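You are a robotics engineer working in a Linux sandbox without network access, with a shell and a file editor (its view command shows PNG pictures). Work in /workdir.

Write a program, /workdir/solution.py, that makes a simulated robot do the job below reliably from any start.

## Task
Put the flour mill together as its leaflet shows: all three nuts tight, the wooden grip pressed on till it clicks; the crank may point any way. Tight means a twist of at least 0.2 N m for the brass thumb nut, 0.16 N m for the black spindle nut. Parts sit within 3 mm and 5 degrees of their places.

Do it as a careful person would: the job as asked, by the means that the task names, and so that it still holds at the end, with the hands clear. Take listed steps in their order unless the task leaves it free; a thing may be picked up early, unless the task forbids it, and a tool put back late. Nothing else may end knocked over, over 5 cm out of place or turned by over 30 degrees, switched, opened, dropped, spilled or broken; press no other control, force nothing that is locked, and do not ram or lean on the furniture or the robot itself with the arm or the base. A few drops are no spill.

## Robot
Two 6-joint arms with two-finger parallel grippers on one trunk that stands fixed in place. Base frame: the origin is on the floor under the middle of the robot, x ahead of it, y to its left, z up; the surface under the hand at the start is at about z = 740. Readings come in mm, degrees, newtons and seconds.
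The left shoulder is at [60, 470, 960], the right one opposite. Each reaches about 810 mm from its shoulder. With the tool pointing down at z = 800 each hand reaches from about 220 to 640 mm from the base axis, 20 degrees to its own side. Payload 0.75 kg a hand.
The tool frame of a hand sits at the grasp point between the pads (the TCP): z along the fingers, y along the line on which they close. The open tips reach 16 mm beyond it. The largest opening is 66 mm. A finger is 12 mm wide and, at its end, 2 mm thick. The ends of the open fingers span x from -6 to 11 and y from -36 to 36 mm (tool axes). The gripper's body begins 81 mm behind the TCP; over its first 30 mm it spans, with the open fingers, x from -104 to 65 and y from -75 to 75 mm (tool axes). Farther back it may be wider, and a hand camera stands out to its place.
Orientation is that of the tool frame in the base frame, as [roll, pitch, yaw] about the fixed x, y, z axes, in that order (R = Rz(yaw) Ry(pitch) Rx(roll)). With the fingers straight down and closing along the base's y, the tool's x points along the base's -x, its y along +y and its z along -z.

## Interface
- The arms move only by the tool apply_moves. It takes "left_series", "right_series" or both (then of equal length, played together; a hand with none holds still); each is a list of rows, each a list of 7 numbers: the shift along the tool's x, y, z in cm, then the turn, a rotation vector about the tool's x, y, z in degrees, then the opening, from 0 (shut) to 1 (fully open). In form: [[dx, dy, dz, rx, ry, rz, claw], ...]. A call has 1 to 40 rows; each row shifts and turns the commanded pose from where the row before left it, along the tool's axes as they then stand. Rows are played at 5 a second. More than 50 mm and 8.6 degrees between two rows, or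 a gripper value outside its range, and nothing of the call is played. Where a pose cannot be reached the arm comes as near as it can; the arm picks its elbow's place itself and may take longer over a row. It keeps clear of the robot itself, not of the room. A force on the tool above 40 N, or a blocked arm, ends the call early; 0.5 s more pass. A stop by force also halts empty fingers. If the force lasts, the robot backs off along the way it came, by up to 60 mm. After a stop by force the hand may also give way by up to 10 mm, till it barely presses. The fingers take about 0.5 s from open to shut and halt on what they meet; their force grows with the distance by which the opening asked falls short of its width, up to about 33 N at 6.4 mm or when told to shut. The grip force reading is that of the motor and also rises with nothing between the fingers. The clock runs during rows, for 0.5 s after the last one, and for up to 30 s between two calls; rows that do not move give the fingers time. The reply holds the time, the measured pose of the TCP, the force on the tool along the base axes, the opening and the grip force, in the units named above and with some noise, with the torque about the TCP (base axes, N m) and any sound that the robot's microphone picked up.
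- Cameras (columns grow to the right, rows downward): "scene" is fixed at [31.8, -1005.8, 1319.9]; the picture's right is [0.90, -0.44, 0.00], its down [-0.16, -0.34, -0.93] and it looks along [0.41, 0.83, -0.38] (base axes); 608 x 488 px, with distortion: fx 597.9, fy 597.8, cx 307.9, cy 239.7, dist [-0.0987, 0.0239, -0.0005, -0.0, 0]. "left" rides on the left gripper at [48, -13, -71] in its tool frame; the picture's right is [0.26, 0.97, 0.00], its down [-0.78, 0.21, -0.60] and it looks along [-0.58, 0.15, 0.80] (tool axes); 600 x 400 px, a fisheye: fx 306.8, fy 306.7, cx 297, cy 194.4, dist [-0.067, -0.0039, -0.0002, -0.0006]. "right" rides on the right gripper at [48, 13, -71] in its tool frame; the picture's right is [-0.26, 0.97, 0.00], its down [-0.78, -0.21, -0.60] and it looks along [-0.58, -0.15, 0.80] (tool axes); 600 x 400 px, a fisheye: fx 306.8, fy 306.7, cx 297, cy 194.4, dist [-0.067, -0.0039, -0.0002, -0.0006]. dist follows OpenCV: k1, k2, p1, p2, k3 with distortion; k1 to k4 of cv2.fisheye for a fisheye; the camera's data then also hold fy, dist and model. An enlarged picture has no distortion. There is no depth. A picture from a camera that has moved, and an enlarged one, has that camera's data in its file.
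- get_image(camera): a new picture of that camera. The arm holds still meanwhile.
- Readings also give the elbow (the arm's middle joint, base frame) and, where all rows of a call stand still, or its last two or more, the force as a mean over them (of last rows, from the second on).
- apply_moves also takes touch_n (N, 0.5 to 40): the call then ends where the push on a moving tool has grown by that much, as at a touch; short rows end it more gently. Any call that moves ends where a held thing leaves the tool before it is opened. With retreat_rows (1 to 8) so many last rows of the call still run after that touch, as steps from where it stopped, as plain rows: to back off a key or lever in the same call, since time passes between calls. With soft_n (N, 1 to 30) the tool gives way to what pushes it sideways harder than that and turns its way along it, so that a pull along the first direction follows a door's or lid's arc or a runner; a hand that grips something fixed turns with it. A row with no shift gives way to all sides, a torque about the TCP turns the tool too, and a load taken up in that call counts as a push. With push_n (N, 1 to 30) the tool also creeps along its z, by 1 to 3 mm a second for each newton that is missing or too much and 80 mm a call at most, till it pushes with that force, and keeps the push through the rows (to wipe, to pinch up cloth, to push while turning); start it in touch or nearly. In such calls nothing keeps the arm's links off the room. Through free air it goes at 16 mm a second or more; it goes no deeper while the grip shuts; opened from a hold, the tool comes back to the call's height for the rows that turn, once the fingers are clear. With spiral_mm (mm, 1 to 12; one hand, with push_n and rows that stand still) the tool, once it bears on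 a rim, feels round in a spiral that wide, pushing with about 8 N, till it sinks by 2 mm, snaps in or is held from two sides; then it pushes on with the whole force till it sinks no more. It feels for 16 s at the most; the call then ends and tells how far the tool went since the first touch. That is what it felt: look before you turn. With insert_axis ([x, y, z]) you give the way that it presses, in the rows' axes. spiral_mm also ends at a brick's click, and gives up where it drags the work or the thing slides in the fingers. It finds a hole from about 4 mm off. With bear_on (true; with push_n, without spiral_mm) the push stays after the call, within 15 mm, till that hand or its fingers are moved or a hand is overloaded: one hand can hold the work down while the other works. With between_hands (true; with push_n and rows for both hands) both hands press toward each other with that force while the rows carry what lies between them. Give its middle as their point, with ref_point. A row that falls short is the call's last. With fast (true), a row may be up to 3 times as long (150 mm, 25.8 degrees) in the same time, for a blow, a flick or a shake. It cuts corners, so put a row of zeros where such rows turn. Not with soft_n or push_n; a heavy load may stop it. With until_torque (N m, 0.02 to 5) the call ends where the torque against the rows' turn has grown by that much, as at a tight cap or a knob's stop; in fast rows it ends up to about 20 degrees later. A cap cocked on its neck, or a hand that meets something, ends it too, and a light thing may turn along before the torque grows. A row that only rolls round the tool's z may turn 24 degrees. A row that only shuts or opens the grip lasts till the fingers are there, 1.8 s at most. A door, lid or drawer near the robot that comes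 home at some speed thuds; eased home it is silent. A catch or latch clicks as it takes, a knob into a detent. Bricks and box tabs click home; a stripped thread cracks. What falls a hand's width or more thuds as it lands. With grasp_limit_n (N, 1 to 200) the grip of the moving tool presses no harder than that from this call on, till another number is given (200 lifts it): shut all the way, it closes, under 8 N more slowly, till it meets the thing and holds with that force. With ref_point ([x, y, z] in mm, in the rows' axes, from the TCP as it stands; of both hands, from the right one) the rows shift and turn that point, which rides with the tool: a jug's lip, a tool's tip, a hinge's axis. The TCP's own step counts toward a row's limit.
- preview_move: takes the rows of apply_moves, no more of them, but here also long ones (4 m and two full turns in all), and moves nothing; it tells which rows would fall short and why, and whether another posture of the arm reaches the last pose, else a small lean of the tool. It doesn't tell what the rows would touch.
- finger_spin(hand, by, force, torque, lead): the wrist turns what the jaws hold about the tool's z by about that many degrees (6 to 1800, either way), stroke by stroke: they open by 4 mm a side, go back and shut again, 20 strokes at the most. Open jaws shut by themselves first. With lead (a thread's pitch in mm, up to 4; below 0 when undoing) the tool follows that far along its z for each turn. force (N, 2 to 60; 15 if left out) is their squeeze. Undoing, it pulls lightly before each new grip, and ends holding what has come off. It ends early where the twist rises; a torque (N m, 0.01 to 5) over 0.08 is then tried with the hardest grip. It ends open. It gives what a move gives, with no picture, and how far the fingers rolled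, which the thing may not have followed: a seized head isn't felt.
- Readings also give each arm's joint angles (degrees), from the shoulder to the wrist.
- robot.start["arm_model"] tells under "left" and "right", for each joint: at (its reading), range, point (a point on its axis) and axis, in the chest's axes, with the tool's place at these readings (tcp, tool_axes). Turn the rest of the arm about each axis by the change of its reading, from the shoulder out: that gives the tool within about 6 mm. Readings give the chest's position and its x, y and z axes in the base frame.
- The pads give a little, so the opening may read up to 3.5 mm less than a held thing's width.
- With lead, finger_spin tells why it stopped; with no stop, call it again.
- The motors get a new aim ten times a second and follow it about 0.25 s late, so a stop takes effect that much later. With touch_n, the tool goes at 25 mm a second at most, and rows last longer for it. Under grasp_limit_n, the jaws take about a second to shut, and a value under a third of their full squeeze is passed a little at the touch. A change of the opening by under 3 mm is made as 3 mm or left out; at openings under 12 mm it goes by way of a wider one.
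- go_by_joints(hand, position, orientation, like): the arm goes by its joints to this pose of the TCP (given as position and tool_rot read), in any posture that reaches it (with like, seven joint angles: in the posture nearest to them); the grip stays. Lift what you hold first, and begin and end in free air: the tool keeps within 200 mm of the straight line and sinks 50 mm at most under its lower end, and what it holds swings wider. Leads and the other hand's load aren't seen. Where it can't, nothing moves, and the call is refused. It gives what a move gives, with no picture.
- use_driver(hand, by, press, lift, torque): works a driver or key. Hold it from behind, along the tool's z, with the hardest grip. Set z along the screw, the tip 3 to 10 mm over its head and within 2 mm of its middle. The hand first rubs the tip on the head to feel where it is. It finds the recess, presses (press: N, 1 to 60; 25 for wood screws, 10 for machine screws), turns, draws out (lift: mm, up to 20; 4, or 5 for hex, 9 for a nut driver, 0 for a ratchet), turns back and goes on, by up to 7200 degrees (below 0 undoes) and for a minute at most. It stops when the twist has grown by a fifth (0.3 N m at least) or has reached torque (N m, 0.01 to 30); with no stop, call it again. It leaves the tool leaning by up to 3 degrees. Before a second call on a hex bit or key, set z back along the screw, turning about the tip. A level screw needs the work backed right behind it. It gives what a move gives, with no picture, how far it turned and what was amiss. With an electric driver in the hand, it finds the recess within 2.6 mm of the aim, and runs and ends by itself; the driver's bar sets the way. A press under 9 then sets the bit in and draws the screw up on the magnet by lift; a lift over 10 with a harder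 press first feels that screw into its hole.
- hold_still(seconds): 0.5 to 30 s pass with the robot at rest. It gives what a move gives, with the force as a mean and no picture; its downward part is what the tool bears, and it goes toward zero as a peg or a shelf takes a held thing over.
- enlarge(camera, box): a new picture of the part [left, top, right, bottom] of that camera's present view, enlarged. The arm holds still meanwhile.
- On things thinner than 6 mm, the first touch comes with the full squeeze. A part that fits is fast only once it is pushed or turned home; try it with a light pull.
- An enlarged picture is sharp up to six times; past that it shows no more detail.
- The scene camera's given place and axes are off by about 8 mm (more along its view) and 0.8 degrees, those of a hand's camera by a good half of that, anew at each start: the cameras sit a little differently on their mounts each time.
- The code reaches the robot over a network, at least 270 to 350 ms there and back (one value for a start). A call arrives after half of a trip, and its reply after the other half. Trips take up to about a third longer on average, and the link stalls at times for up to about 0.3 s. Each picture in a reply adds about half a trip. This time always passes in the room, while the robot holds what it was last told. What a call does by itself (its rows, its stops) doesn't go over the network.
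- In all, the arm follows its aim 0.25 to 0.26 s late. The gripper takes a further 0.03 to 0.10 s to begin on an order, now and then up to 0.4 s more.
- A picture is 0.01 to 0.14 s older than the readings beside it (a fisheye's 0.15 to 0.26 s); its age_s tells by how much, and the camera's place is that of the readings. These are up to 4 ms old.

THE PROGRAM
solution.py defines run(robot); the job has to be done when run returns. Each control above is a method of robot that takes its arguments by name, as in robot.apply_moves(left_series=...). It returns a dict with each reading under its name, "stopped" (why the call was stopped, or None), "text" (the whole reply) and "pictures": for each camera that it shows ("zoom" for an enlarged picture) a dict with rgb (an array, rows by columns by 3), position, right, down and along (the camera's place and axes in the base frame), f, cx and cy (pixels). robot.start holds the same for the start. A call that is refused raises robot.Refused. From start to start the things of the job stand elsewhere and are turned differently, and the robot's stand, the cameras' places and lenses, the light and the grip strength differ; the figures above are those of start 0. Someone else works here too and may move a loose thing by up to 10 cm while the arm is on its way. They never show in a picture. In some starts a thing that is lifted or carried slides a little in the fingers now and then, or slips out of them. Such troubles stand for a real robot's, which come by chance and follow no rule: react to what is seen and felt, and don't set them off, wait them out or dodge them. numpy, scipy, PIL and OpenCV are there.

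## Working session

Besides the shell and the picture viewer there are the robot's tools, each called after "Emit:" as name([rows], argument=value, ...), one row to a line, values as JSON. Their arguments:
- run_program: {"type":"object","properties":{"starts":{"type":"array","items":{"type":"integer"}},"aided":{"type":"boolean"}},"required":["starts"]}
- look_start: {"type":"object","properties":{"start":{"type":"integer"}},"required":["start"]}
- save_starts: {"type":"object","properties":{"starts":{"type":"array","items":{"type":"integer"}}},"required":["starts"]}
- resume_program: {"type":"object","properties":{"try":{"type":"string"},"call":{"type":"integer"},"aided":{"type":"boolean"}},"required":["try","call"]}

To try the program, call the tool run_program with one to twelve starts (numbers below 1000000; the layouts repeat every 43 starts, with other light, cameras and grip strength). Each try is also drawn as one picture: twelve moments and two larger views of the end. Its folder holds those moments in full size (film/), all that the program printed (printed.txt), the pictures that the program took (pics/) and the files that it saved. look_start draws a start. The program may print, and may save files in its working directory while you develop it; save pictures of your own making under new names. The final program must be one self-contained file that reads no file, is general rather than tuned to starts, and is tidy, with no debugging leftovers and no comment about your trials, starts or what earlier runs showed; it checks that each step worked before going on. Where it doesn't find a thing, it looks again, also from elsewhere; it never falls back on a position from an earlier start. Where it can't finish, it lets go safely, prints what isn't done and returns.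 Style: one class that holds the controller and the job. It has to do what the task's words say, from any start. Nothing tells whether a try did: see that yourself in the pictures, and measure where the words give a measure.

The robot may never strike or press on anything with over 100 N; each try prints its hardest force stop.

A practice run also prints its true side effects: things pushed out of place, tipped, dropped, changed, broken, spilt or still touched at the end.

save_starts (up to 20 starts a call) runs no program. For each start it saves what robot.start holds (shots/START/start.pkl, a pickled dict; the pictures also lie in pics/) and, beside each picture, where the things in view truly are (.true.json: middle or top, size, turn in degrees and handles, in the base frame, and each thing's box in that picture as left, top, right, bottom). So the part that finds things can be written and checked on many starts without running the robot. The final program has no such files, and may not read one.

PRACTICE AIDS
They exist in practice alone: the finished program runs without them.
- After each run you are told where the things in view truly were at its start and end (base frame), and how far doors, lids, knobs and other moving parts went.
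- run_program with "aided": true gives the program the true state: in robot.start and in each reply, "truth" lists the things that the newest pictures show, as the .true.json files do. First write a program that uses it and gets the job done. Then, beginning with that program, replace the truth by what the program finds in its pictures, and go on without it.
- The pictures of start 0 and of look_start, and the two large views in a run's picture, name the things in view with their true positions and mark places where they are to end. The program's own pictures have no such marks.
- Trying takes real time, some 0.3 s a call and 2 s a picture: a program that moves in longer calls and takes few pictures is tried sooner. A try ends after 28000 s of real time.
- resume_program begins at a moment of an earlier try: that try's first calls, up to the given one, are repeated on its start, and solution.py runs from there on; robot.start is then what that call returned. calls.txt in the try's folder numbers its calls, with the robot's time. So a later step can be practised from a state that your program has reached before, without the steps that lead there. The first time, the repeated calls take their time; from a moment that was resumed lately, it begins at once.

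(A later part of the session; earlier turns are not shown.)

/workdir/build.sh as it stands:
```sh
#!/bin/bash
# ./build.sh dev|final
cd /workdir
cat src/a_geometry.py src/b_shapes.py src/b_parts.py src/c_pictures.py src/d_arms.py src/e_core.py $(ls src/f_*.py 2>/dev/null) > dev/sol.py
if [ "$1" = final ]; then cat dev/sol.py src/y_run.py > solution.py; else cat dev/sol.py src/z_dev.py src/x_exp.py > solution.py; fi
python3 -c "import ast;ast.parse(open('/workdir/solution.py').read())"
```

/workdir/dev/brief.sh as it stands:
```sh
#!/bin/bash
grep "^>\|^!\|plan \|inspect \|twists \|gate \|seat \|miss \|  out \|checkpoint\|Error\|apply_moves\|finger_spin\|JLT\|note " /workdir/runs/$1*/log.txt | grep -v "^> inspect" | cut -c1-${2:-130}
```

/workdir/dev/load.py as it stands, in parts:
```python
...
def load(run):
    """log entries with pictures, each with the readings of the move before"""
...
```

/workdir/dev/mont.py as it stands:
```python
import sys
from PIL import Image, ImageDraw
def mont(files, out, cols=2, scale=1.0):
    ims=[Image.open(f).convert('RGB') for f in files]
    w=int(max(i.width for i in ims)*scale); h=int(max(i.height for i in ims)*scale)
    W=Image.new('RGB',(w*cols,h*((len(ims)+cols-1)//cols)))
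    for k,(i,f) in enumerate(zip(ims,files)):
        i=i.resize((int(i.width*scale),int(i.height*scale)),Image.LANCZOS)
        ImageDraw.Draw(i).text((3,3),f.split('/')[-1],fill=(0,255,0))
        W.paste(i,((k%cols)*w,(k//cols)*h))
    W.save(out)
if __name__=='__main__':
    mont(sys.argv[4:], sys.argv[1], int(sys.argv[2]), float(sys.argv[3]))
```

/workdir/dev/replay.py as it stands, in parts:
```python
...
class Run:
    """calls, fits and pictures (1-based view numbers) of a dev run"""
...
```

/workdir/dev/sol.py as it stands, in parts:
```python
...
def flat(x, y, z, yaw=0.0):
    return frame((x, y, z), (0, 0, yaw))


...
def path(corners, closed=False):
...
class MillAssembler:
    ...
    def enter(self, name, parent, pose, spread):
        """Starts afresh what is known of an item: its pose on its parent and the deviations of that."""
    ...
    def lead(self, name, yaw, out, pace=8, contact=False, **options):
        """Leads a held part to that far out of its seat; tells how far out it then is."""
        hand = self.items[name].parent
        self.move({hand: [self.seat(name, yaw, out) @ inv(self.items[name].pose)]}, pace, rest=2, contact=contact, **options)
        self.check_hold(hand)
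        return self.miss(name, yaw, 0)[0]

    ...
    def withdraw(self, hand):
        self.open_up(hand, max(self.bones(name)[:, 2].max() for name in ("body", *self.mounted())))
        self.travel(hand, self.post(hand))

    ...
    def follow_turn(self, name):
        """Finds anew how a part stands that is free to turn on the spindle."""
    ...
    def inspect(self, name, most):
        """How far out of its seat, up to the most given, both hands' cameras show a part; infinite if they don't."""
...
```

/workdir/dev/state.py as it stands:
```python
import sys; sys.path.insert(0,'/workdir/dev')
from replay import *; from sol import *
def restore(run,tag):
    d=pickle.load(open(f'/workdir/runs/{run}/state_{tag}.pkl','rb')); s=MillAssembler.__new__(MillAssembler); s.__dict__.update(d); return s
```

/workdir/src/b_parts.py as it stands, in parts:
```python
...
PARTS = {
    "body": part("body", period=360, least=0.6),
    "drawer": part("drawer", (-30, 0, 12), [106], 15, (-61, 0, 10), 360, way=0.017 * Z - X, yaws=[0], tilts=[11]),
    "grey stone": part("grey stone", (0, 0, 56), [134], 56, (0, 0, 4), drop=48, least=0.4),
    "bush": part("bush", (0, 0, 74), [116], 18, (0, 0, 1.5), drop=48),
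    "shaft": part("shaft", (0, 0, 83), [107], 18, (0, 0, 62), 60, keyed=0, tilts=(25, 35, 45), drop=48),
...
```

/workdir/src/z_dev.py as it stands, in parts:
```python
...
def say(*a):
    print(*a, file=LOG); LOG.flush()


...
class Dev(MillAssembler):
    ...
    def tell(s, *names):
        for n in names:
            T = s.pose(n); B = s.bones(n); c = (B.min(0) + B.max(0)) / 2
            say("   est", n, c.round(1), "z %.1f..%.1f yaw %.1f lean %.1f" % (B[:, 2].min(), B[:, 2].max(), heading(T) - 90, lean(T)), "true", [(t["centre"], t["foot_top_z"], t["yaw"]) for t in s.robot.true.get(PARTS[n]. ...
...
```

```bash
cd /workdir && dev/brief.sh 036_start2 200; grep -n "roll\|nut \[" runs/036_start2/log.txt | grep -v "^.*v[0-9][0-9][0-9]" | cut -c1-150 | head -60
```

```text
> grasp #2 t1209 crank
   plan crank right cost 2.4 tilt 0 swing 68 place 0.4 [0 0] 0.0s
> place #11 t1229 crank right
> pass_gate #13 t1236 crank right 12
   miss [-2.66  0.46] [ 0.15  0.43 -2.66  0.07  0.22 -0.04]
   gate 12 lag 4.1
   out -0.880455414464798
   inspect crank [0.42 0.38 0.22 0.68]
   seat crank [ 0.37 -0.09  0.8 ] lean 4.9 yaw -0.3
checkpoint crank call 677
> grasp #29 t1258 spindle nut
   plan spindle nut right cost 6.8 tilt 0 swing -2 place 6.8 [320   0] 0.4s
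> place #38 t1276 spindle nut right
> pass_gate #40 t1282 spindle nut right 11
   miss [1.5  2.21] [ 2.12 -0.66  1.5   0.17 -0.43 -0.05]
   gate 11 lag 8.0
   gate 11 lag 8.4
   miss [-0.1   0.28] [ 0.1  -0.26 -0.1  -0.02  0.01 -0.01]
   gate 11 lag 8.3
   gate 11 lag 8.3
   miss [-0.69  0.33] [-0.29  0.14 -0.69 -0.07  0.02  0.06]
   gate 11 lag 8.2
   gate 11 lag 8.2
   miss [-0.34  0.53] [-0.24 -0.48 -0.34 -0.03  0.05 -0.24]
   gate 11 lag 8.2
   gate 11 lag 8.4
! Setback in pass_gate the spindle nut does not go on
! Setback in place the spindle nut does not go on
note the spindle nut does not go on
> set_down #94 t1370 right
> grasp #100 t1384 spindle nut
   plan spindle nut right cost 6.8 tilt 0 swing -2 place 6.8 [330   0] 0.4s
> place #111 t1399 spindle nut right
> pass_gate #113 t1406 spindle nut right 11
   miss [3.11 0.57] [ 0.48 -0.29  3.11  0.09 -0.01 -0.32]
   gate 11 lag 8.1
   gate 11 lag 8.2
   #138 apply_moves stopped in row 2 (right hand): the force on the tool passed its limit at 40 N (the readings are from after the stop); the commanded pose is now the measured one stopped in row 2 (r
   miss [-4.7   1.49] [ 0.37  1.44 -4.7   0.11  0.28  0.02]
   gate 11 lag 8.5
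   gate 11 lag 8.5
   miss [-0.32  1.01] [-0.99 -0.21 -0.32 -0.08  0.06 -0.2 ]
   v062 right spindle nut   JLT 0.89 n 336 u0.7 [ 1.2  1.5 -4.1 -0.9  0.2 -0.1] 0.5s
   gate 11 lag 8.5
   v063 right spindle nut   JLT 0.89 n 339 u0.2 [ 0.  -0.1 -0.6 -1.7  0.7  0.1] 0.5s
   gate 11 lag 8.3
   #168 apply_moves stopped in row 3 (right hand): the force on the tool passed its limit at 40 N (the readings are from after the stop); the commanded pose is now the measured one stopped in row 3 (r
   miss [-2.66  1.18] [-0.51  1.07 -2.66  0.02  0.    0.09]
   v068 right spindle nut   JLT 0.89 n 329 u1.2 [ 2.   0.8 -2.3 -1.6  0.7  4. ] 0.5s
   gate 11 lag 8.0
   out 8.160487473789912
   v069 left  body          JLT 0.76 n 667 u2.5 [ 1.1  0.4 -1.4  0.   0.  -0.1] 0.7s
   inspect spindle nut [0.1  0.32 0.62 0.74 0.72 0.55]
   seat spindle nut [0.74 0.06 8.33] lean 0.2 yaw -40.0
checkpoint on spindle nut call 828
> tighten #180 t1512 spindle nut
   #228 apply_moves stopped in row 3 (right hand): the torque grew by the amount asked; the commanded pose is now the measured one stopped in row 3 (right hand): the torque grew by the amount asked; t
   twists [0.22 0.32]
   inspect spindle nut [0.68 0.6  0.14 0.12 0.65 0.55]
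   seat spindle nut [ 0.14 -0.17  0.9 ] lean 0.2 yaw -40.0
checkpoint spindle nut call 893
> grasp #247 t1646 grip
   plan grip right cost 0.2 tilt 0 swing -3 place 0.1 [80  0] 0.1s
> place #256 t1671 grip right
> pass_gate #258 t1678 grip right 18
   miss [0.71 1.35] [-0.09  1.35  0.71  0.23 -0.04  0.08]
   gate 18 lag 10.5
checkpoint on pin call 918
    out = self.inspect(name, self.place(name, hand))
    if name == "grip": self.yaw = yaw; self.checkpoint("on pin"); raise SystemError("stop")
SystemError: stop
705:   inspect spindle nut [0.1  0.32 0.62 0.74 0.72 0.55]
708:   seat spindle nut [0.74 0.06 8.33] lean 0.2 yaw -40.0
714:   #183 roll -149 -> -149.96797837705637 [304.7  -0.4 969.9] F [ -6. -12.  -3.] w 43.6 0.1
719:   nut [  0.6  -0.1 187.8] off [-0.7  0.2 -0.8]
721:   #187 roll 300 -> 149.49610293112144 [302.5  -2.6 937.8] F [ 2.  4. -2.] w 33.0 15.4
723:   #189 roll -300 -> -149.33838980424358 [302.2  -3.4 939.5] F [ 4.  9. -0.] w 44.0 0.1
727:   nut [  0.6  -0.2 186.4] off [-0.9 -0.2 -0. ]
729:   #192 roll 300 -> 149.59767626795107 [302.7  -3.2 939.1] F [ 1.  2. -0.] w 33.0 15.8
731:   #194 roll -300 -> -149.4483095659931 [303.   -2.9 941.1] F [3. 7. 0.] w 44.0 0.1
735:   nut [  0.6  -0.2 185.3] off [0.1 0.3 1.9]
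737:   #197 roll 300 -> 149.49890792298538 [302.7  -2.5 940.7] F [-1. -3. -2.] w 32.8 14.3
739:   #199 roll -300 -> -149.3748229296006 [302.7  -2.3 942.6] F [5. 9. 0.] w 43.8 0.1
746:   nut [  0.5  -0.2 184.3] off [-0.5 -0.1 -0.4]
748:   #205 roll 300 -> 149.14634991979864 [302.6  -2.8 938.3] F [ 2.  3. -2.] w 32.3 11.8
750:   #207 roll -300 -> -149.64222629211974 [303.1  -4.  939.4] F [ 2.  5. -2.] w 44.2 0.1
754:   nut [  0.5  -0.2 183.3] off [ 0.1 -0.9  0.2]
756:   #210 roll 300 -> 149.416208646442 [302.8  -3.1 939.2] F [ 2.  1. -1.] w 32.3 9.9
758:   #212 roll -300 -> -149.46437804391957 [302.8  -3.6 939.7] F [ 5. 10.  2.] w 44.4 0.1
762:   nut [  0.5  -0.2 182.3] off [-0.1 -0.8  0.3]
764:   #215 roll 300 -> 149.40556582231767 [302.7  -3.2 938.8] F [1. 5. 0.] w 32.3 9.5
766:   #217 roll -300 -> -149.5481267292941 [302.6  -4.7 939.5] F [-2. -4. -3.] w 44.4 0.1
772:   nut [  0.5  -0.3 181.3] off [-0.7 -0.7 -0.9]
774:   #222 roll 300 -> 150.07719390947713 [302.8  -3.2 937. ] F [-2. -4.  1.] w 32.3 12.7
776:   #224 roll -301 -> -149.66890831965674 [302.7  -4.4 934.9] F [1. 1. 1.] w 44.4 0.1
781:   nut [  0.5  -0.2 180.2] off [-0.1  0.8 -0.3]
784:   #228 roll 300 -> -102.92966147153781 [304.7  -3.  939.3] F [0. 1. 0.] w 32.6 12.2
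786:   #230 roll 85 -> -20.18659978637715 [304.4  -3.  939.3] F [-2. -4. -1.] w 44.2 0.0
793:   nut [  0.3  -0.2 179.2] off [-0.3  0.2 -2.2]
805:   inspect spindle nut [0.68 0.6  0.14 0.12 0.65 0.55]
808:   seat spindle nut [ 0.14 -0.17  0.9 ] lean 0.2 yaw -40.0
809:   est spindle nut [304.   -3.2 927.7] z 919.9..935.5 yaw -68.8 lean 0.2 true [([304.0, -3.0, 927.0], [919.0, 936.0], -63.0)]
```

```bash
cd /workdir && sed -n 809,900p runs/036_start2/log.txt | grep -v "hidden\|pillar\|thumb nut\|hopper\|bridge\|body " | cut -c1-180; cat > /tmp/t.py <<'EOF'
import sys; sys.path.insert(0,'/workdir/dev')
from state import *
R=Run(sys.argv[1]); prev={}
for k,(n,kw,r) in enumerate(R.calls):
    for t in r.get('truth',[]):
        if t['name'] in ('mill crank',) + tuple(sys.argv[2:]):
            d={a:b for a,b in t.items() if a not in('name','box','boxes')}
            if str(d)!=prev.get(t['name']) and t['centre'][0]<420: print(k,t['name'],d)
            prev[t['name']]=str(d)
EOF
python3 /tmp/t.py 036_start2 | cut -c1-220 | head -30
```

```text
   est spindle nut [304.   -3.2 927.7] z 919.9..935.5 yaw -68.8 lean 0.2 true [([304.0, -3.0, 927.0], [919.0, 936.0], -63.0)]
checkpoint spindle nut call 893
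   v082 left  crank         ok  0.84 n 195 u1.7 [ 0.3  0.4  0.  -1.5  0.3 -0.6] 0.1s
   v083 right crank         ok  0.83 n 176 u5.1 [ 0.9 -0.9 -0.4 -0.1  0.  -1.1] 0.1s
   est crank [285.5 -31.6 915.9] z 900.7..931.2 yaw -125.7 lean 3.5 true [([283.0, -33.0, 919.0], [901.0, 937.0], -126.0)]
> grasp #247 t1646 grip
   plan grip right cost 0.2 tilt 0 swing -3 place 0.1 [80  0] 0.1s
   #248 right to [ 441. -305.  862.] err [ 0.7  0.6 -3.4 -1.  -0.3 -0.3] F [2. 0. 4.] w 65.6
   #248 left  to [180. 161. 977.] err [-0.2  0.7 -1.5  0.1  0.2  0.1] F [ 2. -5.  1.] w 66.0
   v084 right grip          ok  0.81 n 312 u0.7 [-1.   0.4  0.4 -0.   0.1 -0. ] 0.3s
   #250 right to [ 440. -304.  812.] err [-0.7  0.4  0.1 -0.1  0.1  0.4] F [1. 1. 2.] w 65.6
   v085 right grip          ok  0.76 n 346 u1.7 [ 0.2 -0.7  0.9  0.   0.   0. ] 0.6s
   #252 squeeze {'right': 46} [(45.5, 0.0)]
   #253 right to [ 440. -305.  789.] err [ 0.2 -0.1  1.2  0.1  0.4 -0.2] F [0. 1. 2.] w 45.5
   #254 squeeze {'right': 0} [(24.2, 33.4)]
   #255 right to [ 441. -305.  814.] err [-0.5  0.3  1.2 -0.1  0.2  0.1] F [ 0. -0. -5.] w 24.2
   v086 right grip          ok  0.70 n 301 u0.5 [-0.2  0.   0.4  0.2  0.3 -0. ] 0.7s
> place #256 t1671 grip right
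   #258 right to [258. -68. 985.] err [-0.6 -1.2 -3.2 -0.4  0.1  0.2] F [-1. -4.  0.] w 24.2
> pass_gate #258 t1678 grip right 18
   v088 right grip          ok  0.61 n 227 u0.9 [-0.  -0.   0.  -0.1  0.2 -0. ] 0.4s
   v088 right casing        ok  0.75 n  43 u1.0 [-0.   0.1  0.1  0.   0.  -0. ] 0.1s
   v088 right crank         ok  0.88 n 107 u2.5 [-0.3 -0.1  0.   0.  -0.1 -0.3] 0.1s
   v088 right spindle nut   ok  0.76 n 138 u4.5 [-0.2 -0.1 -0.4  0.1 -0.1 -0. ] 0.1s
   v089 left  grip          ok  0.57 n 130 u3.5 [ 0.3  0.2  0.7  0.1 -0.2  0. ] 0.1s
   v089 left  crank         ok  0.92 n 236 u2.7 [ 0.2  0.1 -0.1  0.   0.   0. ] 0.1s
   #261 right to [258. -66. 973.] err [ 0.4  1.8  2.4  0.3  0.1 -0.3] F [0. 2. 3.] w 24.2
   v090 right grip          ok  0.59 n 211 u0.7 [-0.   0.  -0.  -0.   0.1  0. ] 0.4s
   v090 right casing        ok  0.70 n  43 u0.8 [-0.   0.1  0.   0.  -0.   0. ] 0.1s
   v090 right crank         ok  0.84 n 149 u1.7 [-0.1 -0.   0.   0.   0.  -0. ] 0.1s
   v090 right spindle nut   ok  0.80 n 143 u2.7 [-0.1 -0.  -0.2  0.  -0.  -0. ] 0.1s
   v091 left  grip          ok  0.63 n 133 u2.6 [-0.4 -0.  -0.2  0.2 -0.2 -0.1] 0.2s
   v091 left  crank         ok  0.90 n 254 u1.9 [ 0.1  0.1  0.1 -0.  -0.   0. ] 0.1s
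   #264 right to [258. -66. 971.] err [-0.6  0.6 -0.9  0.1 -0.   0.1] F [1. 2. 3.] w 24.2
   #265 right to [258. -66. 971.] err [-0.3 -0.5 -0.9 -0.2 -0.1  0.4] F [-1. -4. -1.] w 24.2
   #266 right to [258. -66. 971.] err [-0.3 -0.5 -0.4 -0.2  0.  -0.1] F [-2. -5. -2.] w 24.2
   #267 right to [258. -66. 971.] err [-1.   0.9  0.6  0.1  0.1  0.3] F [ 0. -2. -2.] w 24.2
   #268 right to [258. -66. 971.] err [-0.1  1.2  0.7  0.2 -0.   0.1] F [1. 4. 0.] w 24.2
   miss [0.71 1.35] [-0.09  1.35  0.71  0.23 -0.04  0.08]
   #269 right to [259. -66. 961.] err [ 0.3 -0.1  0.8  0.1 -0.2 -0.2] F [1. 1. 3.] w 24.2 strain [-0.   0.2 -0.1  0.   0.2 -0.3]
13 mill crank {'centre': [282.0, -33.0, 954.0], 'size': [97.0, 29.0, 30.0], 'yaw': -124.0, 'tilt': 1, 'foot_top_z': [938.0, 969.0]}
14 mill crank {'centre': [282.0, -33.0, 953.0], 'size': [97.0, 29.0, 30.0], 'yaw': -124.0, 'tilt': 1, 'foot_top_z': [938.0, 969.0]}
16 mill crank {'centre': [285.0, -33.0, 938.0], 'size': [97.0, 29.0, 30.0], 'yaw': -124.0, 'tilt': 0, 'foot_top_z': [923.0, 953.0]}
18 mill crank {'centre': [285.0, -33.0, 937.0], 'size': [97.0, 29.0, 30.0], 'yaw': -124.0, 'tilt': 0, 'foot_top_z': [922.0, 952.0]}
19 mill crank {'centre': [284.0, -33.0, 932.0], 'size': [97.0, 29.0, 30.0], 'yaw': -124.0, 'tilt': 0, 'foot_top_z': [917.0, 948.0]}
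20 mill crank {'centre': [283.0, -34.0, 926.0], 'size': [97.0, 29.0, 30.0], 'yaw': -124.0, 'tilt': 0, 'foot_top_z': [911.0, 941.0]}
21 mill crank {'centre': [283.0, -34.0, 926.0], 'size': [97.0, 29.0, 30.0], 'yaw': -124.0, 'tilt': 0, 'foot_top_z': [910.0, 941.0]}
22 mill crank {'centre': [284.0, -33.0, 920.0], 'size': [97.0, 29.0, 30.0], 'yaw': -124.0, 'tilt': 0, 'foot_top_z': [905.0, 936.0]}
23 mill crank {'centre': [284.0, -33.0, 920.0], 'size': [97.0, 29.0, 30.0], 'yaw': -124.0, 'tilt': 1, 'foot_top_z': [905.0, 936.0]}
24 mill crank {'centre': [283.0, -34.0, 918.0], 'size': [97.0, 29.0, 30.0], 'yaw': -124.0, 'tilt': 5, 'foot_top_z': [899.0, 937.0]}
131 mill crank {'centre': [282.0, -35.0, 918.0], 'size': [97.0, 29.0, 30.0], 'yaw': -124.0, 'tilt': 5, 'foot_top_z': [899.0, 938.0]}
134 mill crank {'centre': [283.0, -34.0, 918.0], 'size': [97.0, 29.0, 30.0], 'yaw': -124.0, 'tilt': 5, 'foot_top_z': [899.0, 937.0]}
137 mill crank {'centre': [283.0, -35.0, 918.0], 'size': [97.0, 29.0, 30.0], 'yaw': -124.0, 'tilt': 5, 'foot_top_z': [899.0, 938.0]}
138 mill crank {'centre': [283.0, -34.0, 918.0], 'size': [97.0, 29.0, 30.0], 'yaw': -124.0, 'tilt': 5, 'foot_top_z': [899.0, 937.0]}
144 mill crank {'centre': [281.0, -37.0, 919.0], 'size': [97.0, 29.0, 30.0], 'yaw': -124.0, 'tilt': 6, 'foot_top_z': [899.0, 939.0]}
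147 mill crank {'centre': [283.0, -34.0, 918.0], 'size': [97.0, 29.0, 30.0], 'yaw': -124.0, 'tilt': 5, 'foot_top_z': [899.0, 937.0]}
151 mill crank {'centre': [282.0, -35.0, 918.0], 'size': [97.0, 29.0, 30.0], 'yaw': -124.0, 'tilt': 5, 'foot_top_z': [899.0, 938.0]}
152 mill crank {'centre': [280.0, -39.0, 919.0], 'size': [97.0, 29.0, 30.0], 'yaw': -124.0, 'tilt': 7, 'foot_top_z': [898.0, 939.0]}
153 mill crank {'centre': [283.0, -34.0, 918.0], 'size': [97.0, 29.0, 30.0], 'yaw': -124.0, 'tilt': 5, 'foot_top_z': [899.0, 937.0]}
160 mill crank {'centre': [282.0, -36.0, 918.0], 'size': [97.0, 29.0, 30.0], 'yaw': -124.0, 'tilt': 6, 'foot_top_z': [899.0, 938.0]}
161 mill crank {'centre': [282.0, -37.0, 918.0], 'size': [97.0, 29.0, 30.0], 'yaw': -124.0, 'tilt': 6, 'foot_top_z': [899.0, 938.0]}
163 mill crank {'centre': [282.0, -36.0, 918.0], 'size': [97.0, 29.0, 30.0], 'yaw': -124.0, 'tilt': 6, 'foot_top_z': [899.0, 938.0]}
166 mill crank {'centre': [281.0, -37.0, 919.0], 'size': [97.0, 29.0, 30.0], 'yaw': -124.0, 'tilt': 6, 'foot_top_z': [899.0, 938.0]}
167 mill crank {'centre': [282.0, -35.0, 918.0], 'size': [97.0, 29.0, 30.0], 'yaw': -124.0, 'tilt': 5, 'foot_top_z': [899.0, 938.0]}
168 mill crank {'centre': [283.0, -34.0, 918.0], 'size': [97.0, 29.0, 30.0], 'yaw': -124.0, 'tilt': 5, 'foot_top_z': [899.0, 937.0]}
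169 mill crank {'centre': [283.0, -35.0, 918.0], 'size': [97.0, 29.0, 30.0], 'yaw': -124.0, 'tilt': 5, 'foot_top_z': [899.0, 937.0]}
170 mill crank {'centre': [283.0, -35.0, 918.0], 'size': [97.0, 29.0, 30.0], 'yaw': -124.0, 'tilt': 5, 'foot_top_z': [899.0, 938.0]}
171 mill crank {'centre': [283.0, -34.0, 918.0], 'size': [97.0, 29.0, 30.0], 'yaw': -124.0, 'tilt': 5, 'foot_top_z': [899.0, 937.0]}
173 mill crank {'centre': [283.0, -35.0, 918.0], 'size': [97.0, 29.0, 30.0], 'yaw': -124.0, 'tilt': 5, 'foot_top_z': [899.0, 938.0]}
174 mill crank {'centre': [282.0, -35.0, 918.0], 'size': [97.0, 29.0, 30.0], 'yaw': -124.0, 'tilt': 5, 'foot_top_z': [899.0, 938.0]}
```

```bash
cd /workdir && ls runs/036_start2/v*.jpg | tail -14 | tr '\n' ' '; python3 dev/mont.py /tmp/m.jpg 3 0.9 runs/036_start2/v012.jpg runs/036_start2/v013.jpg $(ls runs/036_start2/v*.jpg | tail -11 | sed -n '1p;2p;8p;10p')
```

```text
runs/036_start2/v079.jpg runs/036_start2/v080.jpg runs/036_start2/v081.jpg runs/036_start2/v082.jpg runs/036_start2/v083.jpg runs/036_start2/v084.jpg runs/036_start2/v085.jpg runs/036_start2/v086.jpg runs/036_start2/v087.jpg runs/036_start2/v088.jpg runs/036_start2/v089.jpg runs/036_start2/v090.jpg runs/036_start2/v091.jpg runs/036_start2/v092.jpg 
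```

View /tmp/m.jpg

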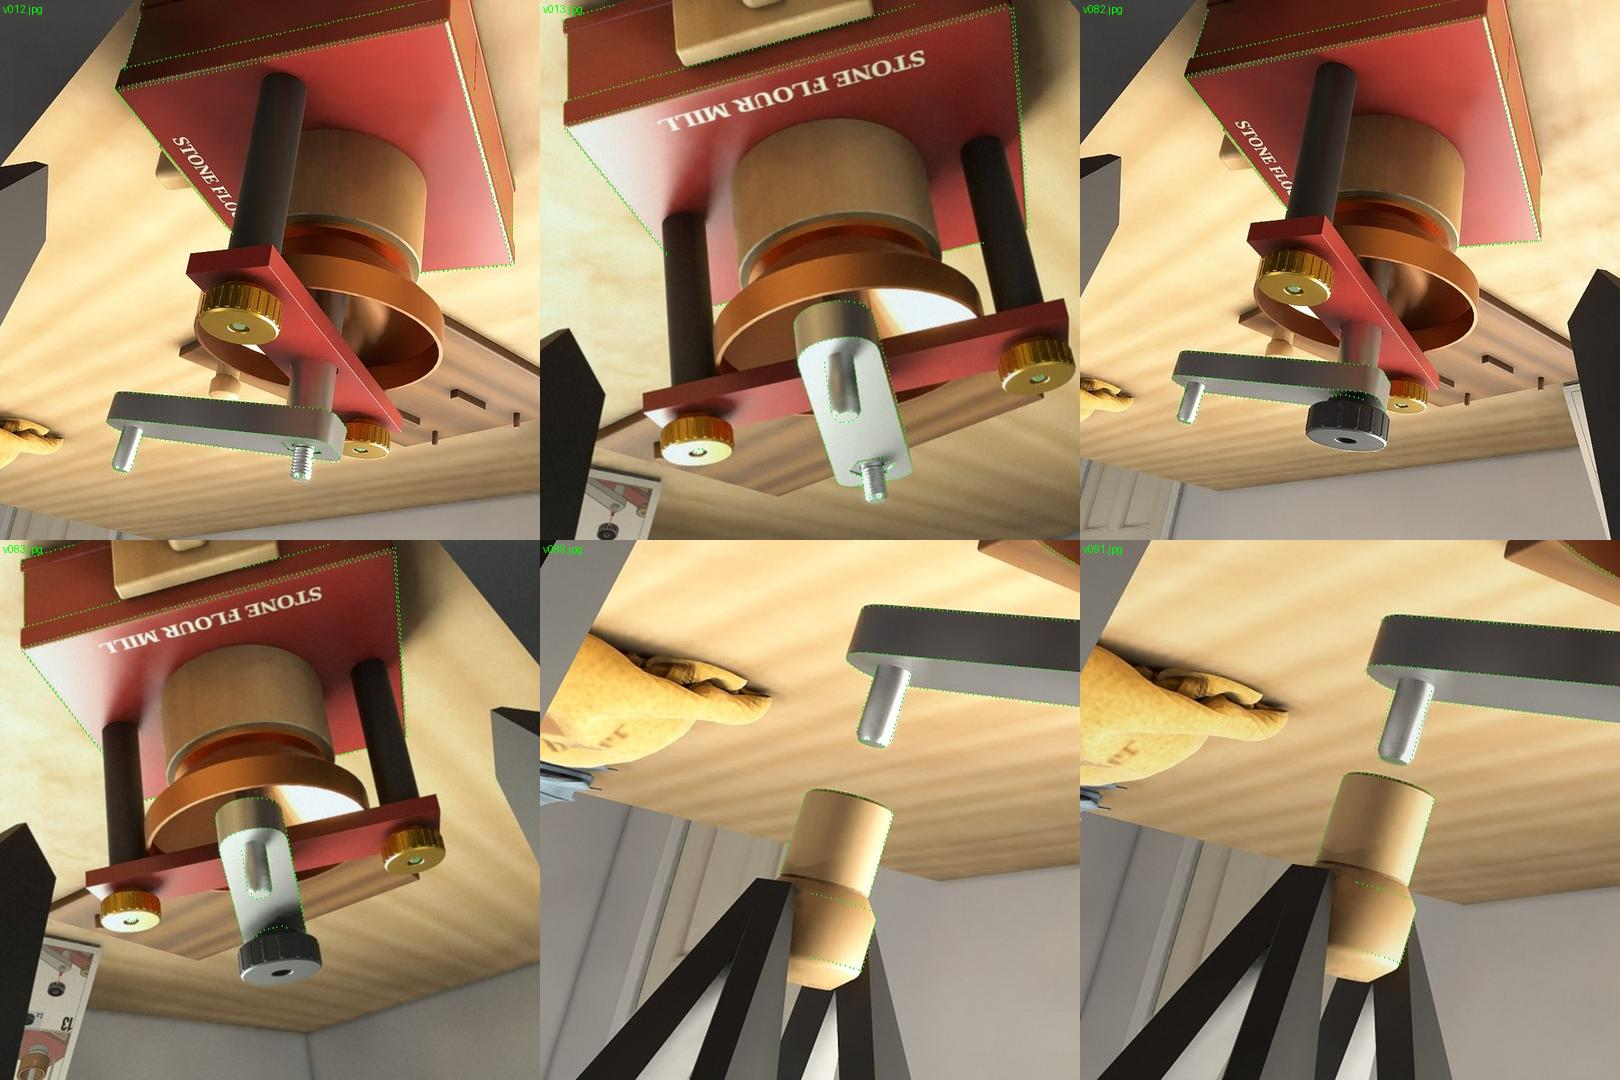

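```bash
cd /workdir && python3 /tmp/t.py 036_start2 "black spindle nut" "drive shaft" | awk '$1>178' | cut -c1-160 | sed "s/'size': \[[^]]*\], //" | tail -42; sed -n 793,804p runs/036_start2/log.txt | cut -c1-150
```

```text
187 black spindle nut {'centre': [304.0, -3.0, 933.0], 'yaw': -24.0, 'tilt': 0, 'foot_top_z': [925.0, 942.0]}
192 black spindle nut {'centre': [304.0, -3.0, 932.0], 'yaw': 37.0, 'tilt': 0, 'foot_top_z': [924.0, 941.0]}
196 black spindle nut {'centre': [304.0, -3.0, 932.0], 'yaw': 38.0, 'tilt': 0, 'foot_top_z': [924.0, 941.0]}
197 black spindle nut {'centre': [304.0, -3.0, 931.0], 'yaw': 100.0, 'tilt': 0, 'foot_top_z': [923.0, 940.0]}
198 black spindle nut {'centre': [304.0, -3.0, 931.0], 'yaw': 102.0, 'tilt': 0, 'foot_top_z': [923.0, 940.0]}
204 black spindle nut {'centre': [304.0, -3.0, 931.0], 'yaw': 103.0, 'tilt': 0, 'foot_top_z': [923.0, 940.0]}
205 black spindle nut {'centre': [304.0, -3.0, 930.0], 'yaw': 165.0, 'tilt': 0, 'foot_top_z': [922.0, 939.0]}
209 black spindle nut {'centre': [304.0, -3.0, 930.0], 'yaw': 166.0, 'tilt': 0, 'foot_top_z': [922.0, 939.0]}
210 black spindle nut {'centre': [304.0, -3.0, 929.0], 'yaw': -133.0, 'tilt': 0, 'foot_top_z': [921.0, 938.0]}
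215 black spindle nut {'centre': [304.0, -3.0, 928.0], 'yaw': -72.0, 'tilt': 0, 'foot_top_z': [920.0, 937.0]}
222 mill crank {'centre': [283.0, -34.0, 918.0], 'yaw': -125.0, 'tilt': 4, 'foot_top_z': [900.0, 937.0]}
222 black spindle nut {'centre': [304.0, -3.0, 927.0], 'yaw': -11.0, 'tilt': 0, 'foot_top_z': [919.0, 936.0]}
223 black spindle nut {'centre': [304.0, -3.0, 927.0], 'yaw': -12.0, 'tilt': 0, 'foot_top_z': [919.0, 936.0]}
228 mill crank {'centre': [283.0, -34.0, 919.0], 'yaw': -125.0, 'tilt': 4, 'foot_top_z': [901.0, 937.0]}
228 black spindle nut {'centre': [304.0, -3.0, 927.0], 'yaw': -63.0, 'tilt': 0, 'foot_top_z': [919.0, 936.0]}
236 mill crank {'centre': [283.0, -33.0, 919.0], 'yaw': -126.0, 'tilt': 4, 'foot_top_z': [901.0, 937.0]}
269 mill crank {'centre': [283.0, -34.0, 919.0], 'yaw': -125.0, 'tilt': 4, 'foot_top_z': [901.0, 937.0]}
   nut [  0.3  -0.2 179.2] off [-0.3  0.2 -2.2]
   #235 squeeze {'right': 0} [(32.6, 33.0)]
   twists [0.22 0.32]
   #238 squeeze {'right': 44} [(43.6, 0.0)]
   #239 right to [303.  -3. 938.] err [ 0.1  0.7  0.8  0.2 -0.1 -0. ] F [4. 9. 0.] w 43.6
   #240 squeeze {'right': 50.6} [(50.6, 0.1)]
   #241 right to [303.  -1. 971.] err [ 0.3  0.8 -1.  -0.  -0.1 -0.2] F [ 0.  2. -4.] w 50.6
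   #242 squeeze {'right': 66} [(65.6, 0.0)]
   #243 right to [ 179. -167.  977.] err [-0.1 -0.5  8.4  1.1 -0.4 -0.1] F [2. 5. 1.] w 65.6
> inspect #243 t1646 spindle nut 6
   v080 left  body          ok  0.76 n 697 u1.3 [ 0.4 -0.4 -0.3 -0.  -0.  -0. ] 0.3s
   v081 right body          ok  0.75 n 594 u2.1 [ 1.4 -0.5 -0.2 -0.1 -0.  -0.1] 0.6s
```

```bash
cd /workdir && cp src/x_exp.py /tmp/x_main.py && cat > src/x_exp.py <<'EOF'
def experiment(s):
    name, yaw, hand = "grip", s.yaw, s.items["grip"].parent
    for depth in (4, 0, -3, -6, -9, -12, -15, -18, -21, -24):
        out = s.lead(name, yaw, depth, 4, True)
        say("depth", depth, "out %.1f" % out, s.reply.get("sound"), [k for k in s.reply if "sound" in k or "heard" in k])
        s.tell("grip", "crank")
        if "click" in s.reply["text"] or s.reply["stopped"] or s.reply[hand + "_wrist_force"][2] > 31: break
    say(s.reply["text"][:1500])
    s.enter(name, "crank", flat(*PARTS[name].seat, yaw), [0.6, 0.6, 0.7, 0.4, 0.4, 0])
    s.withdraw(hand)
    s.follow_turn("crank")
    say(s.inspect(name, 8)); s.tell("grip", "crank", "body")
EOF
./build.sh dev; echo "/workdir/runs/036_start2/state_onpin.pkl 918" > resume.txt
```

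```text
(no output)
```

Emit:
resume_program(try="036_start2", call=918, aided=true)

```text
start 2: the program ran to its end; ended at 1710 s after 7 calls; force stops 2, the hardest at 40 N; side effects: mill crank is still touched; mill grip is still touched; picture: runs/037_start2/film.png
truly, at the start (base frame, mm): red mill body middle [536.0, -5.0, 835.0], turned -95.0 degrees; flour drawer middle [500.0, -155.0, 767.0], turned -90.0 degrees; grey millstone middle [431.0, 208.0, 759.0], turned -96.0 degrees; brass bush middle [525.0, 328.0, 754.0], turned -96.0 degrees; drive shaft middle [643.0, 169.0, 798.0], turned -96.0 degrees; beige millstone middle [443.0, 317.0, 760.0], turned -96.0 degrees; wooden stone casing middle [540.0, 193.0, 771.0], turned -96.0 degrees; copper hopper middle [629.0, 298.0, 770.0], turned -96.0 degrees; black pillar middle [677.0, -180.0, 791.0], turned -90.0 degrees; black pillar middle [677.0, -280.0, 791.0], turned -90.0 degrees; red bridge bar middle [620.0, -230.0, 762.0], turned -90.0 degrees; mill crank middle [558.0, -278.0, 765.0], turned -90.0 degrees; brass thumb nut middle [500.0, -235.0, 757.0], turned -90.0 degrees; brass thumb nut middle [500.0, -305.0, 757.0], turned -90.0 degrees; black spindle nut middle [440.0, -235.0, 758.0], turned -90.0 degrees; wooden crank grip middle [440.0, -305.0, 770.0], turned -90.0 degrees
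truly, at the end (base frame, mm): red mill body middle [304.0, -3.0, 835.0], turned -29.0 degrees; flour drawer middle [288.0, -30.0, 768.0], turned -29.0 degrees; drive shaft middle [304.0, -3.0, 870.0], turned -125.0 degrees; wooden stone casing middle [304.0, -3.0, 816.0], turned -155.0 degrees; copper hopper middle [304.0, -3.0, 854.0], turned -165.0 degrees; black pillar middle [248.0, 28.0, 836.0], turned -48.0 degrees; black pillar middle [360.0, -34.0, 836.0], turned 33.0 degrees; red bridge bar middle [304.0, -3.0, 881.0], turned -29.0 degrees; mill crank middle [283.0, -33.0, 918.0], turned -126.0 degrees; brass thumb nut middle [248.0, 28.0, 892.0], turned -83.0 degrees; brass thumb nut middle [360.0, -34.0, 892.0], turned -137.0 degrees; black spindle nut middle [304.0, -3.0, 927.0], turned -63.0 degrees; wooden crank grip middle [259.0, -65.0, 931.0], turned -47.0 degrees; crank board middle [555.0, -230.0, 752.0], turned -90.0 degrees; millstone board middle [542.0, 256.0, 752.0], turned -96.0 degrees
Traceback (most recent call last):
  File "solution.py", line 1642, in run
    try: experiment(job)
         ~~~~~~~~~~^^^^^
  File "solution.py", line 1648, in experiment
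    out = s.lead(name, yaw, depth, 4, True)
  File "solution.py", line 1314, in lead
    self.check_hold(hand)
    ~~~~~~~~~~~~~~~^^^^^^
  File "solution.py", line 1192, in check_hold
    raise Setback(f"the {arm.held} slipped out")
<run_path>.Setback: the grip slipped out
```

```bash
cd /workdir && cut -c1-330 runs/037_start2/log.txt | head -40; python3 /tmp/t.py 037_start2 "wooden crank grip" | cut -c1-160 | sed "s/'size': \[[^]]*\], //"; python3 - <<'EOF'
import pickle
c,f=pickle.load(open('/workdir/runs/037_start2/tap.pkl','rb'))
print([k for k in c[-1][2]]); print(c[-1][2]['text'][:1500].split('truth')[0])
EOF
```

```text
   #1 right to [259. -66. 955.] err [ 0.3  0.3  0.2 -0.1 -0.  -0.1] F [1. 1. 3.] w 24.2 strain [-0.   0.1  0.1  0.  -0.  -0.1]
depth 4 out 4.2 None []
   est grip [258.8 -66.1 935.1] z 916.8..953.4 yaw -46.0 lean 3.4 true [([260.0, -66.0, 938.0], [917.0, 958.0], -46.0)]
   est crank [285.1 -31.2 915.8] z 900.5..931.1 yaw -125.9 lean 3.4 true [([283.0, -34.0, 919.0], [901.0, 937.0], -125.0)]
   #2 right to [259. -65. 951.] err [ 0.3  0.4  0.7  0.1  0.  -0.1] F [1. 3. 6.] w 24.2 strain [ 0.   0.   0.3  0.  -0.1 -0.1]
depth 0 out 0.7 None []
   est grip [259.  -65.8 931.6] z 913.3..949.9 yaw -46.0 lean 3.5 true [([260.0, -66.0, 934.0], [913.0, 955.0], -46.0)]
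   est crank [285.1 -31.2 915.8] z 900.5..931.1 yaw -125.9 lean 3.4 true [([283.0, -34.0, 918.0], [900.0, 937.0], -125.0)]
   #3 right to [259. -65. 948.] err [ 0.2  0.6  2.5  0.1 -0.3  0.2] F [ 1.  4. 11.] w 24.2 strain [ 0.   0.2  0.5  0.  -0.3 -0.1]
depth -3 out -0.5 None []
   est grip [259.  -65.4 930.4] z 912.1..948.8 yaw -45.7 lean 3.8 true [([260.0, -66.0, 933.0], [912.0, 954.0], -46.0)]
   est crank [285.1 -31.2 915.8] z 900.5..931.1 yaw -125.9 lean 3.4 true [([283.0, -34.0, 918.0], [899.0, 937.0], -125.0)]
   #4 right to [259. -65. 945.] err [-0.2  0.4  5.   0.5 -0.3 -0.3] F [ 1.  1. 15.] w 24.2 strain [-0.1  0.8  0.6  0.1 -0.4 -0.4]
depth -6 out -1.0 None []
   est grip [258.8 -65.5 929.9] z 911.5..948.3 yaw -46.2 lean 4.0 true [([260.0, -66.0, 932.0], [911.0, 953.0], -47.0)]
   est crank [285.1 -31.2 915.8] z 900.5..931.1 yaw -125.9 lean 3.4 true [([283.0, -34.0, 918.0], [898.0, 937.0], -125.0)]
   #5 right to [259. -65. 942.] err [-0.5  0.4  6.8  0.9 -0.4  0.2] F [-4. -6. 20.] w 24.2 strain [-0.2  1.7  0.5  0.1 -0.3 -0.3]
depth -9 out -2.2 None []
   est grip [258.6 -65.3 928.7] z 910.2..947.2 yaw -45.7 lean 4.4 true [([259.0, -65.0, 931.0], [910.0, 952.0], -46.0)]
   est crank [285.1 -31.2 915.8] z 900.5..931.1 yaw -125.9 lean 3.4 true [([283.0, -33.0, 917.0], [897.0, 937.0], -126.0)]
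   #6 apply_moves None heard: snap
   #6 right to [259. -65. 939.] err [-1.   0.5  8.3  0.8 -0.2 -0.1] F [ -6. -11.  28.] w 24.2 strain [-0.2  2.6  0.7  0.  -0.7 -0. ]
depth -12 out -3.7 None ['heard']
   est grip [258.2 -65.1 927.2] z 908.7..945.6 yaw -46.0 lean 4.1 true [([259.0, -65.0, 930.0], [909.0, 951.0], -46.0)]
   est crank [285.1 -31.2 915.8] z 900.5..931.1 yaw -125.9 lean 3.4 true [([283.0, -33.0, 917.0], [897.0, 937.0], -126.0)]
   #7 right to [260. -65. 936.] err [-0.   1.9 -8.6 -0.5  0.2  0.5] F [-0.  1. 21.] w 19.6 strain [-0.3  1.5  0.8  0.  -0.1  0.3]
Traceback (most recent call last):
  File "solution.py", line 1642, in run
    try: experiment(job)
         ~~~~~~~~~~^^^^^
  File "solution.py", line 1648, in experiment
    out = s.lead(name, yaw, depth, 4, True)
  File "solution.py", line 1314, in lead
    self.check_hold(hand)
    ~~~~~~~~~~~~~~~^^^^^^
  File "solution.py", line 1192, in check_hold
    raise Setback(f"the {arm.held} slipped out")
<run_path>.Setback: the grip slipped out

left flaws [-0.54 -0.83  0.67  1.69 -0.35  0.65  0.58  1.18 -1.17 -0.67  0.44  2.6   0.44 -0.31  0.69 -0.32 -0.04  0.05  0.06] mount [ 2.08  0.76  6.61 -0.31  0.15 -0.17]
0 mill crank {'centre': [283.0, -34.0, 919.0], 'yaw': -125.0, 'tilt': 4, 'foot_top_z': [901.0, 937.0]}
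0 wooden crank grip {'centre': [260.0, -67.0, 944.0], 'yaw': -46.0, 'tilt': 4, 'foot_top_z': [923.0, 965.0]}
1 wooden crank grip {'centre': [260.0, -66.0, 938.0], 'yaw': -46.0, 'tilt': 4, 'foot_top_z': [917.0, 958.0]}
2 mill crank {'centre': [283.0, -34.0, 918.0], 'yaw': -125.0, 'tilt': 4, 'foot_top_z': [900.0, 937.0]}
2 wooden crank grip {'centre': [260.0, -66.0, 934.0], 'yaw': -46.0, 'tilt': 4, 'foot_top_z': [913.0, 955.0]}
3 mill crank {'centre': [283.0, -34.0, 918.0], 'yaw': -125.0, 'tilt': 5, 'foot_top_z': [899.0, 937.0]}
3 wooden crank grip {'centre': [260.0, -66.0, 933.0], 'yaw': -46.0, 'tilt': 4, 'foot_top_z': [912.0, 954.0]}
4 mill crank {'centre': [283.0, -34.0, 918.0], 'yaw': -125.0, 'tilt': 5, 'foot_top_z': [898.0, 937.0]}
4 wooden crank grip {'centre': [260.0, -66.0, 932.0], 'yaw': -47.0, 'tilt': 5, 'foot_top_z': [911.0, 953.0]}
5 mill crank {'centre': [283.0, -33.0, 917.0], 'yaw': -126.0, 'tilt': 6, 'foot_top_z': [897.0, 937.0]}
5 wooden crank grip {'centre': [259.0, -65.0, 931.0], 'yaw': -46.0, 'tilt': 5, 'foot_top_z': [910.0, 952.0]}
6 wooden crank grip {'centre': [259.0, -65.0, 930.0], 'yaw': -46.0, 'tilt': 5, 'foot_top_z': [909.0, 951.0]}
7 mill crank {'centre': [283.0, -33.0, 918.0], 'yaw': -126.0, 'tilt': 5, 'foot_top_z': [898.0, 937.0]}
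7 wooden crank grip {'centre': [259.0, -65.0, 931.0], 'yaw': -47.0, 'tilt': 5, 'foot_top_z': [910.0, 952.0]}
['stopped', 'text', 't', 'left_position', 'left_tool_rot', 'left_wrist_force', 'left_mean force', 'left_wrist_torque', 'left_width', 'left_finger_force', 'left_joint angles', 'left_elbow', 'right_position', 'right_tool_rot', 'right_wrist_force', 'right_mean force', 'right_wrist_torque', 'right_width', 'right_finger_force', 'right_joint angles', 'right_elbow', "right joints allow a turn about the tool's z of", 'chest position', 'chest axes', 'stops so far', 'truth', 'pictures']
t: 1710.3
left_position: [180.2, 158.5, 977.2]
left_tool_rot: [177.9, 29.8, 114.4]
left_wrist_force: [0.4, -0.6, -0.8]
left_mean force: [0.25, -0.87, -0.35]
left_wrist_torque: [0.0, 0.04, -0.03]
left_width: 66.0
left_finger_force: 0.1
left_joint angles: [72.0, -19.2, 0.0, 131.2, -8.4, 38.9, 12.2]
left_elbow: [46.9, 509.9, 1263.0]
right_position: [255.7, -49.8, 926.0]
right_tool_rot: [-176.4, 6.1, -111.7]
right_wrist_force: [-0.1, 1.3, 21.4]
right_mean force: [-0.81, -0.18, 20.65]
right_wrist_torque: [-0.23, 0.17, 0.0]
right_width: 19.6
right_finger_force: 33.0
right_joint angles: [66.5, 19.9, 0.0, 89.1, -3.7, 64.9, -0.3]
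right_elbow: [123.1, -325.0, 1221.9]
right joints allow a turn about the tool's z of: [170.0, -170.0]
chest position: [-0.3, 0.1, 959.9]
chest axes: [[1.0, 0.0, 0.0002], [0.0, 1.0, 0.0], [-0.0002, 0.0, 1.0]]
stops so far: 2, the hardest at 40 N
```

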